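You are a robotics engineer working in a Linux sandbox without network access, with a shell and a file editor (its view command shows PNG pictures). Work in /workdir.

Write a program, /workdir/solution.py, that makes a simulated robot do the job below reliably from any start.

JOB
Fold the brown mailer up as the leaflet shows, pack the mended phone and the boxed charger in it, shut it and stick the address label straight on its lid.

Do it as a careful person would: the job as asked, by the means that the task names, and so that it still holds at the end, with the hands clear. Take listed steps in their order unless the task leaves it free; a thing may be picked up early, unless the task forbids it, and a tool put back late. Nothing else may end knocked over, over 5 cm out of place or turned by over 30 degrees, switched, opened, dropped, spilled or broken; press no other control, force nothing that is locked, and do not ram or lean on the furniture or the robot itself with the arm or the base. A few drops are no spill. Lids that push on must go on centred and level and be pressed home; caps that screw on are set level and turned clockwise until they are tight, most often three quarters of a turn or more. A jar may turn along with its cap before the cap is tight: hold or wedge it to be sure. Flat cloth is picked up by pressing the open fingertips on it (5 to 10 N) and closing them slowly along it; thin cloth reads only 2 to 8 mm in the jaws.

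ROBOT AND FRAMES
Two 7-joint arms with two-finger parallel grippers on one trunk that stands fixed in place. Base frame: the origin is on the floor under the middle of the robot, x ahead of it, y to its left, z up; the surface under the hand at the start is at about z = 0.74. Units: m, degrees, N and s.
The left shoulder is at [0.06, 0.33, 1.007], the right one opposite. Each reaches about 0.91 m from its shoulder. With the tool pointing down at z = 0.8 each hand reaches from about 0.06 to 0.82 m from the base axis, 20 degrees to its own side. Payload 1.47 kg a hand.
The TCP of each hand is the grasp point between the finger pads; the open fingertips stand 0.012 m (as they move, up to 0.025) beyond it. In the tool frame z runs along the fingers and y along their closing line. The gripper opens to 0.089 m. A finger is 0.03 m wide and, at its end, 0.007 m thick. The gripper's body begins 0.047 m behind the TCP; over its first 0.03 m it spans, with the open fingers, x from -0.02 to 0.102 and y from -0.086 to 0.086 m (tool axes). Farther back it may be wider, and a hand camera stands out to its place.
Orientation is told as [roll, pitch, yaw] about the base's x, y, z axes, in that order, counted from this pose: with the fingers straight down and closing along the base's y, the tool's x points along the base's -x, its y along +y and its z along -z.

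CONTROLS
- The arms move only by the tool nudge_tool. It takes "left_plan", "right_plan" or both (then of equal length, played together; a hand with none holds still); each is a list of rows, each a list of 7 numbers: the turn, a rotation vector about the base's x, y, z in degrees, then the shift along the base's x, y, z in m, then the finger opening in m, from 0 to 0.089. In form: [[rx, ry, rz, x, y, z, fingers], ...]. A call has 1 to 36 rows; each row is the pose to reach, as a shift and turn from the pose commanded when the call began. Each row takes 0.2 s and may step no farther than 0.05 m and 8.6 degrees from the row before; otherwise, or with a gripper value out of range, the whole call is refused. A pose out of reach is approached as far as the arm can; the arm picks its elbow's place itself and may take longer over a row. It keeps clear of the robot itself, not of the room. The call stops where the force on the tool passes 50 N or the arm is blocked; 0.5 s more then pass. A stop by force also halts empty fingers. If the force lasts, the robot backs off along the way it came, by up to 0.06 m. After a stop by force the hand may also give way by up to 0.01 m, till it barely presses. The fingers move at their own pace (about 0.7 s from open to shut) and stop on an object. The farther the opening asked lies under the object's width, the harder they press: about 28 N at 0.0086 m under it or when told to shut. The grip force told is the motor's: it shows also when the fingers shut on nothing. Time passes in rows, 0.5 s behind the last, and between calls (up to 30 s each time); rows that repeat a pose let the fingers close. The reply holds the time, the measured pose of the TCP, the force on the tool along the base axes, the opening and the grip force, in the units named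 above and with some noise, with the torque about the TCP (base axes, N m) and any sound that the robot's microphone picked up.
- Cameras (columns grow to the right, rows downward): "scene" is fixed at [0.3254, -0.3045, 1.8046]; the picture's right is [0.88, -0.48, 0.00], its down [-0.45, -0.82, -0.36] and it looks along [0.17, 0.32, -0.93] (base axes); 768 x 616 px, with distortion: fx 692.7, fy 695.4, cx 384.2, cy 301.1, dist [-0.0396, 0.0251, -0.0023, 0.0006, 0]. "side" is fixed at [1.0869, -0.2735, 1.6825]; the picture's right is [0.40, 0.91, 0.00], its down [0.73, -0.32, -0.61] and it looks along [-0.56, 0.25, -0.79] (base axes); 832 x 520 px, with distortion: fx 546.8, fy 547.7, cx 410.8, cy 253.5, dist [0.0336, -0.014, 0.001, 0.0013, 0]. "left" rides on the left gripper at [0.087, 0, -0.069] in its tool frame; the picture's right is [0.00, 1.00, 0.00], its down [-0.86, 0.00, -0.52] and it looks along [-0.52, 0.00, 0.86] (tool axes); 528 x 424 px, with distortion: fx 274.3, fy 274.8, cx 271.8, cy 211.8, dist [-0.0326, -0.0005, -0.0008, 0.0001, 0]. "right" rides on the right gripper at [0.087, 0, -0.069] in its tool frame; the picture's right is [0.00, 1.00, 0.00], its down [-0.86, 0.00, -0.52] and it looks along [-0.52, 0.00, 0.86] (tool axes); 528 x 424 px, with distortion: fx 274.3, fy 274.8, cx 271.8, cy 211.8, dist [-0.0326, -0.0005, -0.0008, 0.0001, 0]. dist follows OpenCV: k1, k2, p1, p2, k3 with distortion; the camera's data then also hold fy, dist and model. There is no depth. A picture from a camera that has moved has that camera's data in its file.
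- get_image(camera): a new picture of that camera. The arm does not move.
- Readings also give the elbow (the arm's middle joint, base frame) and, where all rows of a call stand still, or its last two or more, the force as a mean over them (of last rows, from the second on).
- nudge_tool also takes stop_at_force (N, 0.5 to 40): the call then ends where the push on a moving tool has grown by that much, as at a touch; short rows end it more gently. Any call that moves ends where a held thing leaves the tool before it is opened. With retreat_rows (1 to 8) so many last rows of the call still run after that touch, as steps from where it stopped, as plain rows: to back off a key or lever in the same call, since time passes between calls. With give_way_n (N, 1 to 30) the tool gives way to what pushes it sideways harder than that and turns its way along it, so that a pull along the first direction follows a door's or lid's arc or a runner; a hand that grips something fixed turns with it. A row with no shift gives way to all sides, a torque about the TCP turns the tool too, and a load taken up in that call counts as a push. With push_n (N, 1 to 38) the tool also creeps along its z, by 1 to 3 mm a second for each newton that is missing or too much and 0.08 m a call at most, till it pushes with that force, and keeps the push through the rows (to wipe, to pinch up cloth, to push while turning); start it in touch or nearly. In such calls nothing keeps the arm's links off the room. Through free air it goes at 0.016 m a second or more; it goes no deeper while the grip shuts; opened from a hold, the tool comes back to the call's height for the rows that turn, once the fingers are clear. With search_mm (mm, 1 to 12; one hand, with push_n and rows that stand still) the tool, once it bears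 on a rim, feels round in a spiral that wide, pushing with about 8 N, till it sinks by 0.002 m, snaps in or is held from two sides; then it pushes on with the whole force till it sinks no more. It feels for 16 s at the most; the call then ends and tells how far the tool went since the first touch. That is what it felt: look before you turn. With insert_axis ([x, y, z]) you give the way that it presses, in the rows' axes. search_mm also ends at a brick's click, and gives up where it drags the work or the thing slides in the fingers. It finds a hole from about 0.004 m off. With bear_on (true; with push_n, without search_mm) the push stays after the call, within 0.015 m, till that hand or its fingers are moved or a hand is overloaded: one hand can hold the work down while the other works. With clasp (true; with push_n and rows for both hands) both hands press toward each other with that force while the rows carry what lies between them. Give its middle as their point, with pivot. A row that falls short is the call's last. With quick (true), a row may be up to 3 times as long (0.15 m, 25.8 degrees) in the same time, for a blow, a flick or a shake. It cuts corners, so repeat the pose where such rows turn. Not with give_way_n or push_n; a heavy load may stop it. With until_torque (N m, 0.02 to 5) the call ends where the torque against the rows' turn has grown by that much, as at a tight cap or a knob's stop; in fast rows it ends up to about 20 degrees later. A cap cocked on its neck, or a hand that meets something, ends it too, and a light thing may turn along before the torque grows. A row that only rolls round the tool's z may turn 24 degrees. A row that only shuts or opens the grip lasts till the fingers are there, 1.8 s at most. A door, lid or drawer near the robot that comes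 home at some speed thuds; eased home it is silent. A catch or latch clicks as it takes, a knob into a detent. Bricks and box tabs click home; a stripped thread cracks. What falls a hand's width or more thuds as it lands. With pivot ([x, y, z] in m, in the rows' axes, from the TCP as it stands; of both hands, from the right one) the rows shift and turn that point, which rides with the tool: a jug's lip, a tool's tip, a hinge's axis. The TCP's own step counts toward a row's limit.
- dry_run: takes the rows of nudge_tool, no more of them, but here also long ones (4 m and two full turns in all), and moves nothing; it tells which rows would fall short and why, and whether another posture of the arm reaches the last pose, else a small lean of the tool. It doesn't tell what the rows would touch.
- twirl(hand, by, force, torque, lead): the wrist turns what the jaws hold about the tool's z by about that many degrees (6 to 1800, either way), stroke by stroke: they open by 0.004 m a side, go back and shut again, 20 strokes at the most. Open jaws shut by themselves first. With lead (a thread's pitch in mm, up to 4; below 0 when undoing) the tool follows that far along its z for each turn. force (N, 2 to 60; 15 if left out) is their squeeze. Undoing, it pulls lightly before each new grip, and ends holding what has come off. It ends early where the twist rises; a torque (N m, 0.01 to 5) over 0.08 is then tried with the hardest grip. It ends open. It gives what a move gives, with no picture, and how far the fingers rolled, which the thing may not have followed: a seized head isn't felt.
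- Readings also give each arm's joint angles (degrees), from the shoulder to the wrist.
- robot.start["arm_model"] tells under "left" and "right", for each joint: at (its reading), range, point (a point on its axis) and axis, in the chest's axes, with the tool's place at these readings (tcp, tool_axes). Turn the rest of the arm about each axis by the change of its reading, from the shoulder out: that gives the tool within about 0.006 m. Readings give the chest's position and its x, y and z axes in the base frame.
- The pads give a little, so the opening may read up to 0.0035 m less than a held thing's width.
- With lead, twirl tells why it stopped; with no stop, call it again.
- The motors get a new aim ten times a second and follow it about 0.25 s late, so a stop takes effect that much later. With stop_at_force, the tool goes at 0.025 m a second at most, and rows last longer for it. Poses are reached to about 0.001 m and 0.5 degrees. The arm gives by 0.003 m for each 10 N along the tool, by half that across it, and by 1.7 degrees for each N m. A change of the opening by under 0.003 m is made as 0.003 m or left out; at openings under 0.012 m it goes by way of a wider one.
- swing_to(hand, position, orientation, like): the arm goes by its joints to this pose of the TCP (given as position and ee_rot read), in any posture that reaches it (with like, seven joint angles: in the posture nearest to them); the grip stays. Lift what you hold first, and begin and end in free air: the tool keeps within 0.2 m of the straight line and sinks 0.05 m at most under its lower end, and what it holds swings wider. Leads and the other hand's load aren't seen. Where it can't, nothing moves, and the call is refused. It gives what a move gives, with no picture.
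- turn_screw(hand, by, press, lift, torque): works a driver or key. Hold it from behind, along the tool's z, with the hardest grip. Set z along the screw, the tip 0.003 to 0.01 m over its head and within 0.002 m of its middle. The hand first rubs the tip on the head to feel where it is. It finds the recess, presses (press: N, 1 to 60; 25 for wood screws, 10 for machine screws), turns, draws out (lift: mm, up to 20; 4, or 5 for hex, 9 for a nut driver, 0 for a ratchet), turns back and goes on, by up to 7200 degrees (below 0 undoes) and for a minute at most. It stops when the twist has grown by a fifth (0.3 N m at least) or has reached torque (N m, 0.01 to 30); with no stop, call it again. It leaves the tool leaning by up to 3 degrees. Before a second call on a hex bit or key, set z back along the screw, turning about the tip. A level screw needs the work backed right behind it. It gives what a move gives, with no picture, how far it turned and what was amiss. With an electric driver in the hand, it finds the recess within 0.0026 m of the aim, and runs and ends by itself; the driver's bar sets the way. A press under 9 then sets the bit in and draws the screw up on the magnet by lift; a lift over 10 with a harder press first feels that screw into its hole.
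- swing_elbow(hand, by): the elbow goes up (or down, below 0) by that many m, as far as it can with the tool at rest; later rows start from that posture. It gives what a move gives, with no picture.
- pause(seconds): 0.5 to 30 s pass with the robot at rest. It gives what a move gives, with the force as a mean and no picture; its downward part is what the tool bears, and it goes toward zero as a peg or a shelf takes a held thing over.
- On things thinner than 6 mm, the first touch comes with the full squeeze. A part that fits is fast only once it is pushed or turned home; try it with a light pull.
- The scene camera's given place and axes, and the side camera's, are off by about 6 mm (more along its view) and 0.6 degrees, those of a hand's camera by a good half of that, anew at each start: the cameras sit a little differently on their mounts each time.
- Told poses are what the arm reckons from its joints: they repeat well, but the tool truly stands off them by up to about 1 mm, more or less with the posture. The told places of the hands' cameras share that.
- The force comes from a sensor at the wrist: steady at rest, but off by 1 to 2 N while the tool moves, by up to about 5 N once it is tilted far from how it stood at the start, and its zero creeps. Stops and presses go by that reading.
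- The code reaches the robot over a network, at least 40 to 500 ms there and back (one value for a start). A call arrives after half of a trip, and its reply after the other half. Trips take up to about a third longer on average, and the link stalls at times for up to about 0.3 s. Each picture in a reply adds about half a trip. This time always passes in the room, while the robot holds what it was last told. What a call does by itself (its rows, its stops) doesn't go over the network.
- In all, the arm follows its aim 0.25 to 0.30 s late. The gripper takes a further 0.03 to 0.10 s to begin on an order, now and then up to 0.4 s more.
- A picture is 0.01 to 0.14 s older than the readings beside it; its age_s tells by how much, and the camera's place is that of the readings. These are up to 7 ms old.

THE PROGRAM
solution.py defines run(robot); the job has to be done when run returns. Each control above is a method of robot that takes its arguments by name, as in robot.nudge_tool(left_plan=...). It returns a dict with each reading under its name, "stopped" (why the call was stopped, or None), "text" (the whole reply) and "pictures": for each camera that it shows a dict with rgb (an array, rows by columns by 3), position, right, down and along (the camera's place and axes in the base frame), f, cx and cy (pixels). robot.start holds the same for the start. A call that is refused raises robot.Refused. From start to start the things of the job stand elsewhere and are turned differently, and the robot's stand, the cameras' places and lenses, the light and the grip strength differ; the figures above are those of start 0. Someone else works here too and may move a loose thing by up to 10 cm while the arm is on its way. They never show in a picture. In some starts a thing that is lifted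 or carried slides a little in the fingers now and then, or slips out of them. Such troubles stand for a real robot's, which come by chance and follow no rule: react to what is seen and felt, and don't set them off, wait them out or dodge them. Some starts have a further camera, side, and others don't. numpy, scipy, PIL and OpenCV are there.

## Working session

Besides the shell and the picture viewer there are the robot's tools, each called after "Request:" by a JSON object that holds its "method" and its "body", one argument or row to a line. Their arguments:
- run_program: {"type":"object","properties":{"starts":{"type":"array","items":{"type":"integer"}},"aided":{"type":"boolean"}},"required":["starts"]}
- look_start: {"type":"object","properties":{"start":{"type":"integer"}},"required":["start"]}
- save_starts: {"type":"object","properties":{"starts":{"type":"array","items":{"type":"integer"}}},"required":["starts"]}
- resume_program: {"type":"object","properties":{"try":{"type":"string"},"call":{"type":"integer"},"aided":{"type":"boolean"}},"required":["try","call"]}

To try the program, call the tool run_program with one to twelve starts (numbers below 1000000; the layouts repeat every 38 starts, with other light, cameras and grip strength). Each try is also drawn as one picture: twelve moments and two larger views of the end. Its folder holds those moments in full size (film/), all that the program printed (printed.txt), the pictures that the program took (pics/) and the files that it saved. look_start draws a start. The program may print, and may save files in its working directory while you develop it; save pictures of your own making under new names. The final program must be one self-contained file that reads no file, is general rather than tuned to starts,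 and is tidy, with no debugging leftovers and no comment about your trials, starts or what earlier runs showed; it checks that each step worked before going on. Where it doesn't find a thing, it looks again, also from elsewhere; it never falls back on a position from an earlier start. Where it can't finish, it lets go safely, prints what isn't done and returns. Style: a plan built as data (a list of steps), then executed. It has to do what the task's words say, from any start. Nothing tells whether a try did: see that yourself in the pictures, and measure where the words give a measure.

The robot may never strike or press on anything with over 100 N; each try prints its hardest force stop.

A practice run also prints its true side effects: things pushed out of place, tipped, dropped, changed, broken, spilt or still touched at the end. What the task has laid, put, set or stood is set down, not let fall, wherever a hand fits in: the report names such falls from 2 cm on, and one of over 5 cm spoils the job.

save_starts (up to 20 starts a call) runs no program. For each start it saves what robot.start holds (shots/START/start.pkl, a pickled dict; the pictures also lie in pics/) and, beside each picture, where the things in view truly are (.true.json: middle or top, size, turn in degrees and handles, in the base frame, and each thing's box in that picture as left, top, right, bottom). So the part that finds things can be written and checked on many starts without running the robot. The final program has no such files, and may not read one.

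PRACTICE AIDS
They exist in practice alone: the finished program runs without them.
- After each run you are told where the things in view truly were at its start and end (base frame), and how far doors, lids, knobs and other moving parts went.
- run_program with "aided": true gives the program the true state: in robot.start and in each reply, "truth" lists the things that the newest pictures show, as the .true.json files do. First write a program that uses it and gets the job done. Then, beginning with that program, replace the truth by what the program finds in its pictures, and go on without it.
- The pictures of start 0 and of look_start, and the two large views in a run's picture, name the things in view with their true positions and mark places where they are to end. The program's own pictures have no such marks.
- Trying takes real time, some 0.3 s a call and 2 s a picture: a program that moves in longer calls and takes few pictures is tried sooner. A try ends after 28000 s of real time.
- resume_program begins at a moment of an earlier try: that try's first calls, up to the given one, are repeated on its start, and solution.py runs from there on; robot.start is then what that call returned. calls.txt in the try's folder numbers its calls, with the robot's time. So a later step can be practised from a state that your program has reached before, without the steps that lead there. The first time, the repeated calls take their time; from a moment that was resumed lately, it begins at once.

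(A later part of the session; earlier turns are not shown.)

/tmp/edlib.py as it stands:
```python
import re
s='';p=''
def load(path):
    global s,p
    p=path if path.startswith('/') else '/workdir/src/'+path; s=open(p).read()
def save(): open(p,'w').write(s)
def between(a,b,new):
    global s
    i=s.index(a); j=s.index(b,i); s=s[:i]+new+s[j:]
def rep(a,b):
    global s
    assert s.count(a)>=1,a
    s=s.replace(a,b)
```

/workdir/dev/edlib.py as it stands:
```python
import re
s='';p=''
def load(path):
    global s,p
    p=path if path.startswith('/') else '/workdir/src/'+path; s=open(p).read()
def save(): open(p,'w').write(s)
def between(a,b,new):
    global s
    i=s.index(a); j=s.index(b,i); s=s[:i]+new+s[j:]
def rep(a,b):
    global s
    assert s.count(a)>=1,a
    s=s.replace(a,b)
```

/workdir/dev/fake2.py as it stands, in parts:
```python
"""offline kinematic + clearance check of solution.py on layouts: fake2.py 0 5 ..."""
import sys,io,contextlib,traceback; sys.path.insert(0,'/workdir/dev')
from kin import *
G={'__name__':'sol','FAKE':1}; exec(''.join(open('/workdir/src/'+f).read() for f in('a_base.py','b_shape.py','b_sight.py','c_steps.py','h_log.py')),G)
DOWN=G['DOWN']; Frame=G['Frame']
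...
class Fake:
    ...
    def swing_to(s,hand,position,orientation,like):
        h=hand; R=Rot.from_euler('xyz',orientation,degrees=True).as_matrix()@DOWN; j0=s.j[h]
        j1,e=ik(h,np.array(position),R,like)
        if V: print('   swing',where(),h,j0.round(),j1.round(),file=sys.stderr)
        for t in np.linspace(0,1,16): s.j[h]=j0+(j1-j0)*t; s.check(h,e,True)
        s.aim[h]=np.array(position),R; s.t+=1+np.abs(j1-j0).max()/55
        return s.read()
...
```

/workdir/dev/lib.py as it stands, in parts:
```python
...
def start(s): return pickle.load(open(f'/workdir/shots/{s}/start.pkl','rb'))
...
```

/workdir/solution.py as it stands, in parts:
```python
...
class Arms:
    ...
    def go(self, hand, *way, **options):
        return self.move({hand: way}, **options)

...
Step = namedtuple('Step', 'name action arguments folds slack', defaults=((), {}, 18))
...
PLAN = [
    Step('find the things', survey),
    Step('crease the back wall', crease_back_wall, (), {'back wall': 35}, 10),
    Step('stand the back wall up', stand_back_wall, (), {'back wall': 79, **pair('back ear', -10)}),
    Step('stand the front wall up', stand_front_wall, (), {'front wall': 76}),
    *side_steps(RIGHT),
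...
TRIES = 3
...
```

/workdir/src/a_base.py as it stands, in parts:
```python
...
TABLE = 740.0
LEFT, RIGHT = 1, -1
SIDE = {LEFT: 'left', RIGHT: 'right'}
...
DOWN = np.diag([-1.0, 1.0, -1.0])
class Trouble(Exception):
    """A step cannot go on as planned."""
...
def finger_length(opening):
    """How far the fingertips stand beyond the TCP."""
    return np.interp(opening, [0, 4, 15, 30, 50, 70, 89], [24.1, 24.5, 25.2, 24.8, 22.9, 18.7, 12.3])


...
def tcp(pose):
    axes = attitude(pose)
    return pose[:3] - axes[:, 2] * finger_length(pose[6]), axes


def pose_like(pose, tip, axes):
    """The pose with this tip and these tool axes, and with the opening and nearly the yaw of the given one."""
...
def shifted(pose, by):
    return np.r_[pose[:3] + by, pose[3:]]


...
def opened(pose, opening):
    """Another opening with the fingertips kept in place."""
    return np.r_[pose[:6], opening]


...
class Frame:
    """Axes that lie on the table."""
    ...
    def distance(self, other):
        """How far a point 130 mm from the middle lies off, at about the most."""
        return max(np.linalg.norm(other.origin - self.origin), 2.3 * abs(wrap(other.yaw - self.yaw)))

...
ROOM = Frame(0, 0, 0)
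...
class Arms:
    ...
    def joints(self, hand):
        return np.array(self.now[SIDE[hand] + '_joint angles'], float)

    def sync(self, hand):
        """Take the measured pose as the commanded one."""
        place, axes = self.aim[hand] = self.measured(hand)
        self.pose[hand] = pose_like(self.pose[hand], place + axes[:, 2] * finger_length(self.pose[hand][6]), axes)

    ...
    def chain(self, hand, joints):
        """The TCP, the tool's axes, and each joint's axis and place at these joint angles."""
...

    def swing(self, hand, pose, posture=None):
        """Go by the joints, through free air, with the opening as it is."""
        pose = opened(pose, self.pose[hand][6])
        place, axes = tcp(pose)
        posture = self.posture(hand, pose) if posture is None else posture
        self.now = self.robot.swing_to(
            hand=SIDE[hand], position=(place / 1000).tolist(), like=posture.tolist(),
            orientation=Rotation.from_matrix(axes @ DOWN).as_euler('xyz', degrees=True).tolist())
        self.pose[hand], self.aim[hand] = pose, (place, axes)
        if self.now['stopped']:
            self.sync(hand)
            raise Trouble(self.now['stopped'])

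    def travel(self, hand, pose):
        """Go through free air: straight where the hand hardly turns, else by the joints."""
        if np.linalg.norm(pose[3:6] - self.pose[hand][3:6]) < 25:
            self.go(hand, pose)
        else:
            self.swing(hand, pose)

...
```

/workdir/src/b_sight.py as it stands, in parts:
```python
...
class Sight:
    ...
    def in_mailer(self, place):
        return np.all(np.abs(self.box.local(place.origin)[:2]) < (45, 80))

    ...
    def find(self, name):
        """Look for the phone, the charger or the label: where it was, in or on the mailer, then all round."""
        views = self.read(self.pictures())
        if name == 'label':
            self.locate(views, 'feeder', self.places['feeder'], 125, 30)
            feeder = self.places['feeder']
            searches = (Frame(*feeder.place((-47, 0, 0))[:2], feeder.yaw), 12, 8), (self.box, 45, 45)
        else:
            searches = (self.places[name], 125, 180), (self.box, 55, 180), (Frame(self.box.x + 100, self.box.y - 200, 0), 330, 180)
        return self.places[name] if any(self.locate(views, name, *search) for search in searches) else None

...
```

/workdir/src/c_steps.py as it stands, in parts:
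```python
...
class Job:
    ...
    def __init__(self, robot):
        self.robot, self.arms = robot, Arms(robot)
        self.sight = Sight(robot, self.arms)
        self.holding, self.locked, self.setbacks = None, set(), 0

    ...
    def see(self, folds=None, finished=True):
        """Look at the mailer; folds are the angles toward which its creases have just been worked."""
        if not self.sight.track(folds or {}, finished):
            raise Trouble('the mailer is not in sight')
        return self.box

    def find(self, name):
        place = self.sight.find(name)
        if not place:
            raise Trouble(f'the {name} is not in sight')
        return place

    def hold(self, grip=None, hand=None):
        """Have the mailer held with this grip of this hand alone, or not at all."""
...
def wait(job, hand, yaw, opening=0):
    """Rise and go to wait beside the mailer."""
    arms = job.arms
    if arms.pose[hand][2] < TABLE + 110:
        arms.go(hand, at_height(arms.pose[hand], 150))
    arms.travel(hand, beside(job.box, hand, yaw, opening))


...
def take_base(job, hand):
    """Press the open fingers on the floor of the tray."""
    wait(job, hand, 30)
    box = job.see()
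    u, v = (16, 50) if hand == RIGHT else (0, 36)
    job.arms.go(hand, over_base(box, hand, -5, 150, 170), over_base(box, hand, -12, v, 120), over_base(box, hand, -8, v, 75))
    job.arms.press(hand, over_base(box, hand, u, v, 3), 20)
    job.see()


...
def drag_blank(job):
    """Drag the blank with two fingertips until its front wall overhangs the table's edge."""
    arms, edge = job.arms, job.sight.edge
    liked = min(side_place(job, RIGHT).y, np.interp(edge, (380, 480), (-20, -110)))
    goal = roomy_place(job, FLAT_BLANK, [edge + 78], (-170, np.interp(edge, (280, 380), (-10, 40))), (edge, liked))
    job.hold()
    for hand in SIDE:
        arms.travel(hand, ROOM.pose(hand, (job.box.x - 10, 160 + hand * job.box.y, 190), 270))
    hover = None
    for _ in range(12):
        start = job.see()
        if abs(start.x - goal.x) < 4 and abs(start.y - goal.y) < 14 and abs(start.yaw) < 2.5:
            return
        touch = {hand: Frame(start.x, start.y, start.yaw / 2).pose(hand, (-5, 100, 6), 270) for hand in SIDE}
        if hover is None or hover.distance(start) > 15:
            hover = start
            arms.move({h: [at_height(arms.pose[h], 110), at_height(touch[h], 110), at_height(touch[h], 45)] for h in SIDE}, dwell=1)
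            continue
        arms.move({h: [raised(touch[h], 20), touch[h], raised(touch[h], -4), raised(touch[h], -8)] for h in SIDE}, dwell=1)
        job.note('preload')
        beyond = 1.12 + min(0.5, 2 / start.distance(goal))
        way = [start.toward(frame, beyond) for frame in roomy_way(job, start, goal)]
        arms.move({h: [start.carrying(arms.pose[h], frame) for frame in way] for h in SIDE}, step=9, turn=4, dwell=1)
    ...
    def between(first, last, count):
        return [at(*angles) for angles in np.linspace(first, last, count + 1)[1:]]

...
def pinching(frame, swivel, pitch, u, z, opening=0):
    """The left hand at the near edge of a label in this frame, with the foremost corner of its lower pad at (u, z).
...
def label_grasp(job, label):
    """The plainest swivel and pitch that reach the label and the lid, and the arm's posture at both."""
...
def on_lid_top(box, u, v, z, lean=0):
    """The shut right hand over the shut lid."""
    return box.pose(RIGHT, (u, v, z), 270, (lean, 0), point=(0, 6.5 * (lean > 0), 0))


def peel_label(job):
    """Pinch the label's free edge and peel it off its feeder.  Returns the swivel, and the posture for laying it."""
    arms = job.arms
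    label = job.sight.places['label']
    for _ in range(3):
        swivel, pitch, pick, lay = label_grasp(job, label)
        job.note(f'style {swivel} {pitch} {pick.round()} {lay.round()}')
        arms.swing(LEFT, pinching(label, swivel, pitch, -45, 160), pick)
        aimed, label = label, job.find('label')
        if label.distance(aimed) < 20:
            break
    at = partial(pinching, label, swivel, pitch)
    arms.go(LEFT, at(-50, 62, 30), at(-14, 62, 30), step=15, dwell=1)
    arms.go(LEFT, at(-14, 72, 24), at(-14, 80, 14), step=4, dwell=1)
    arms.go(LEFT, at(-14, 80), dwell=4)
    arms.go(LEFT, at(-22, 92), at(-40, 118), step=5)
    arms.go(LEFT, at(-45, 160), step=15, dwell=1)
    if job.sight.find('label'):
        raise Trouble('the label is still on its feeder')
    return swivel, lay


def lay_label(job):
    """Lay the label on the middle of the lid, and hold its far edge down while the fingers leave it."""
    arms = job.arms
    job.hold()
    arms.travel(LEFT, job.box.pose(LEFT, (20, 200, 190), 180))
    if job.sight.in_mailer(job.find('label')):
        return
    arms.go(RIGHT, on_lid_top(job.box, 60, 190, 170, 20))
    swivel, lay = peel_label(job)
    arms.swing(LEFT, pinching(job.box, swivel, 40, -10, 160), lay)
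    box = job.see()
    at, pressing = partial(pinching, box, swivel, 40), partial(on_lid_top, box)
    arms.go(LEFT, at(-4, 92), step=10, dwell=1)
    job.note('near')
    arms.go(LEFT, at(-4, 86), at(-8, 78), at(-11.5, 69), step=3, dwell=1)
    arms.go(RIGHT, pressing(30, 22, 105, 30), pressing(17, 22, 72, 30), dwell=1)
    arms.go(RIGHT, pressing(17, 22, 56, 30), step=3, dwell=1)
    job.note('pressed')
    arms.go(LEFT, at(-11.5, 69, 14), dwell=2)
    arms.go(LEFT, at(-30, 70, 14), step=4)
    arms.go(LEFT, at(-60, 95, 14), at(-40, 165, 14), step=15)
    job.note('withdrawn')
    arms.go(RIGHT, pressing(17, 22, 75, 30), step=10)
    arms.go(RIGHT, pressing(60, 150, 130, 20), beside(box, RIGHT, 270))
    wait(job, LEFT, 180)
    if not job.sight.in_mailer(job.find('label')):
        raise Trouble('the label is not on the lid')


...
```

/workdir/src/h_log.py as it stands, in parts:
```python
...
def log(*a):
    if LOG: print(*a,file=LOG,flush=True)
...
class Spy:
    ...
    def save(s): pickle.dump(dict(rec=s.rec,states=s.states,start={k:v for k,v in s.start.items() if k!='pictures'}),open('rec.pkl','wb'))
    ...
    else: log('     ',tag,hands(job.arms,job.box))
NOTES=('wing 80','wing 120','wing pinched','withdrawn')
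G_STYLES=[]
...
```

```bash
cd /workdir; cat > /tmp/ed3.py <<'EOF'
import sys; sys.path.insert(0,'/workdir/dev')
from edlib import *
load('a_base.py')
between('    def swing(self','    def travel','''    def swing(self, hand, pose, posture=None, splits=2):
        """Go by the joints, through free air, with the opening as it is; in stages if the robot finds no way in one."""
        pose = opened(pose, self.pose[hand][6])
        place, axes = tcp(pose)
        posture = self.posture(hand, pose) if posture is None else posture
        try:
            self.now = self.robot.swing_to(
                hand=SIDE[hand], position=(place / 1000).tolist(), like=posture.tolist(),
                orientation=Rotation.from_matrix(axes @ DOWN).as_euler('xyz', degrees=True).tolist())
        except self.robot.Refused:
            if not splits:
                raise
            halfway = (self.joints(hand) + posture) / 2
            place, axes = self.chain(hand, halfway)[:2]
            place[2] = max(place[2], TABLE + 170) + 15
            self.swing(hand, pose_like(pose, place + axes[:, 2] * finger_length(pose[6]), axes), halfway, splits - 1)
            return self.swing(hand, pose, posture, splits - 1)
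        self.pose[hand], self.aim[hand] = pose, (place, axes)
        if self.now['stopped']:
            self.sync(hand)
            raise Trouble(self.now['stopped'])

''')
save()
load('b_sight.py')
rep('''            feeder = self.places['feeder']
            searches = (Frame(*feeder.place((-47, 0, 0))[:2], feeder.yaw), 12, 8), (self.box, 45, 45)''','''            searches = (self.on_feeder(), 12, 8), (self.box, 45, 45)''')
rep('''    def find(self, name):''','''    def on_feeder(self):
        """Where the feeder offers its label."""
        feeder = self.places['feeder']
        return Frame(*feeder.place((-47, 0, 0))[:2], feeder.yaw)

    def find(self, name):''')
save()
load('c_steps.py')
rep("self.holding, self.locked, self.setbacks = None, set(), 0","self.holding, self.locked, self.label_hold, self.setbacks = None, set(), None, 0")
rep('''        touch = {hand: Frame(start.x, start.y, start.yaw / 2).pose(hand, (-5, 100, 6), 270) for hand in SIDE}
''','''        slip = np.clip(0.12 * (goal.origin - start.origin), -15, 15)
        touch = {hand: shifted(Frame(start.x, start.y, start.yaw / 2).pose(hand, (0, 121, 6), 270), -slip) for hand in SIDE}
''')
between('def peel_label','    at = partial(pinching, label','''def look_for_label(job):
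    """Look for the label from beside its feeder, then from beside the box and from between the two."""
    offered, box = job.sight.on_feeder(), job.box
    for x, y in (offered.x - 45, offered.y - 80), (box.x - 20, box.y + 130), (offered.x, (offered.y + box.y) / 2 + 50):
        job.arms.travel(LEFT, ROOM.pose(LEFT, (max(x, 400), y, 195)))
        label = job.sight.find('label')
        if label:
            return label
    raise Trouble('the label is not in sight')


def peel_label(job, label):
    """Pinch the label's free edge and peel it off its feeder.  Returns the swivel, and the posture for laying it."""
    arms = job.arms
    for _ in range(3):
        swivel, pitch, pick, lay = label_grasp(job, label)
        job.note(f'style {swivel} {pitch} {pick.round()} {lay.round()}')
        arms.swing(LEFT, pinching(label, swivel, pitch, -45, 160), pick)
        aimed, label = label, job.find('label')
        if label.distance(aimed) < 20:
            break
''')
between('''    job.hold()
    arms.travel(LEFT, job.box.pose(LEFT, (20, 200, 190), 180))''','''    arms.swing(LEFT, pinching(job.box''','''    arms.travel(RIGHT, on_lid_top(job.box, 60, 190, 170, 20))
    if not job.label_hold:
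        wait(job, LEFT, 180)
        label = look_for_label(job)
        if job.sight.in_mailer(label):
            return
        job.label_hold = peel_label(job, label)
    swivel, lay = job.label_hold
''')
rep('''    box = job.see()
    at, pressing = partial(pinching, box, swivel, 40), partial(on_lid_top, box)
''','''    box, job.label_hold = job.see(), None
    at, pressing = partial(pinching, box, swivel, 40), partial(on_lid_top, box)
''')
save()
load('h_log.py')
rep("NOTES=('wing 80','wing 120','wing pinched','withdrawn')","NOTES=('near','withdrawn')")
save()
EOF
python3 /tmp/ed3.py; sed -n '/^def lay_label/,/^def press_label/p' src/c_steps.py; dev/fk | grep -v ^style
```

```text
def lay_label(job):
    """Lay the label on the middle of the lid, and hold its far edge down while the fingers leave it."""
    arms = job.arms
    arms.travel(RIGHT, on_lid_top(job.box, 60, 190, 170, 20))
    if not job.label_hold:
        wait(job, LEFT, 180)
        label = look_for_label(job)
        if job.sight.in_mailer(label):
            return
        job.label_hold = peel_label(job, label)
    swivel, lay = job.label_hold
    arms.swing(LEFT, pinching(job.box, swivel, 40, -10, 160), lay)
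    box, job.label_hold = job.see(), None
    at, pressing = partial(pinching, box, swivel, 40), partial(on_lid_top, box)
    arms.go(LEFT, at(-4, 92), step=10, dwell=1)
    job.note('near')
    arms.go(LEFT, at(-4, 86), at(-8, 78), at(-11.5, 69), step=3, dwell=1)
    arms.go(RIGHT, pressing(30, 22, 105, 30), pressing(17, 22, 72, 30), dwell=1)
    arms.go(RIGHT, pressing(17, 22, 56, 30), step=3, dwell=1)
    job.note('pressed')
    arms.go(LEFT, at(-11.5, 69, 14), dwell=2)
    arms.go(LEFT, at(-30, 70, 14), step=4)
    arms.go(LEFT, at(-60, 95, 14), at(-40, 165, 14), step=15)
    job.note('withdrawn')
    arms.go(RIGHT, pressing(17, 22, 75, 30), step=10)
    arms.go(RIGHT, pressing(60, 150, 130, 20), beside(box, RIGHT, 270))
    wait(job, LEFT, 180)
    if not job.sight.in_mailer(job.find('label')):
        raise Trouble('the label is not on the lid')


def press_label(job):
carry:1052/release_side_wall:965 wall 22:431 7:431
crease_back_wall:1086/drag_blank:1031 drag brush 18:15 11:9
lay_label:1575 other 30:-14
lay_label:1577 other 30:-14
stand_back_wall:1131 reach 17:3
take_front_wall:978/wait:834 wall 22:431 7:431
take_side_wall:951/wait:834 wall 7:430
```

```bash
cd /workdir; src/mk h_log.py; cat >> solution.py <<'EOF'

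def trial(job):
    arms=job.arms; job.sight.box=Frame(490,-24,1.5)
    arms.travel(RIGHT, on_lid_top(job.box, 60, 190, 170, 20))
    wait(job, LEFT, 180)
    swivel,lay=peel_label(job,look_for_label(job))
    arms.swing(LEFT, pinching(job.box, swivel, 40, -10, 160), lay)
    arms.go(LEFT, pinching(job.box, swivel, 40, -4, 92), step=10, dwell=1)
    job.note('near'); log(arms.joints(LEFT))
    arms.go(LEFT, pinching(job.box, swivel, 40, -10, 160), step=10, dwell=1)
PLAN[1:]=[Step('trial',trial)]; TRIES=1
EOF
```

```text
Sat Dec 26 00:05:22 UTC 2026
```

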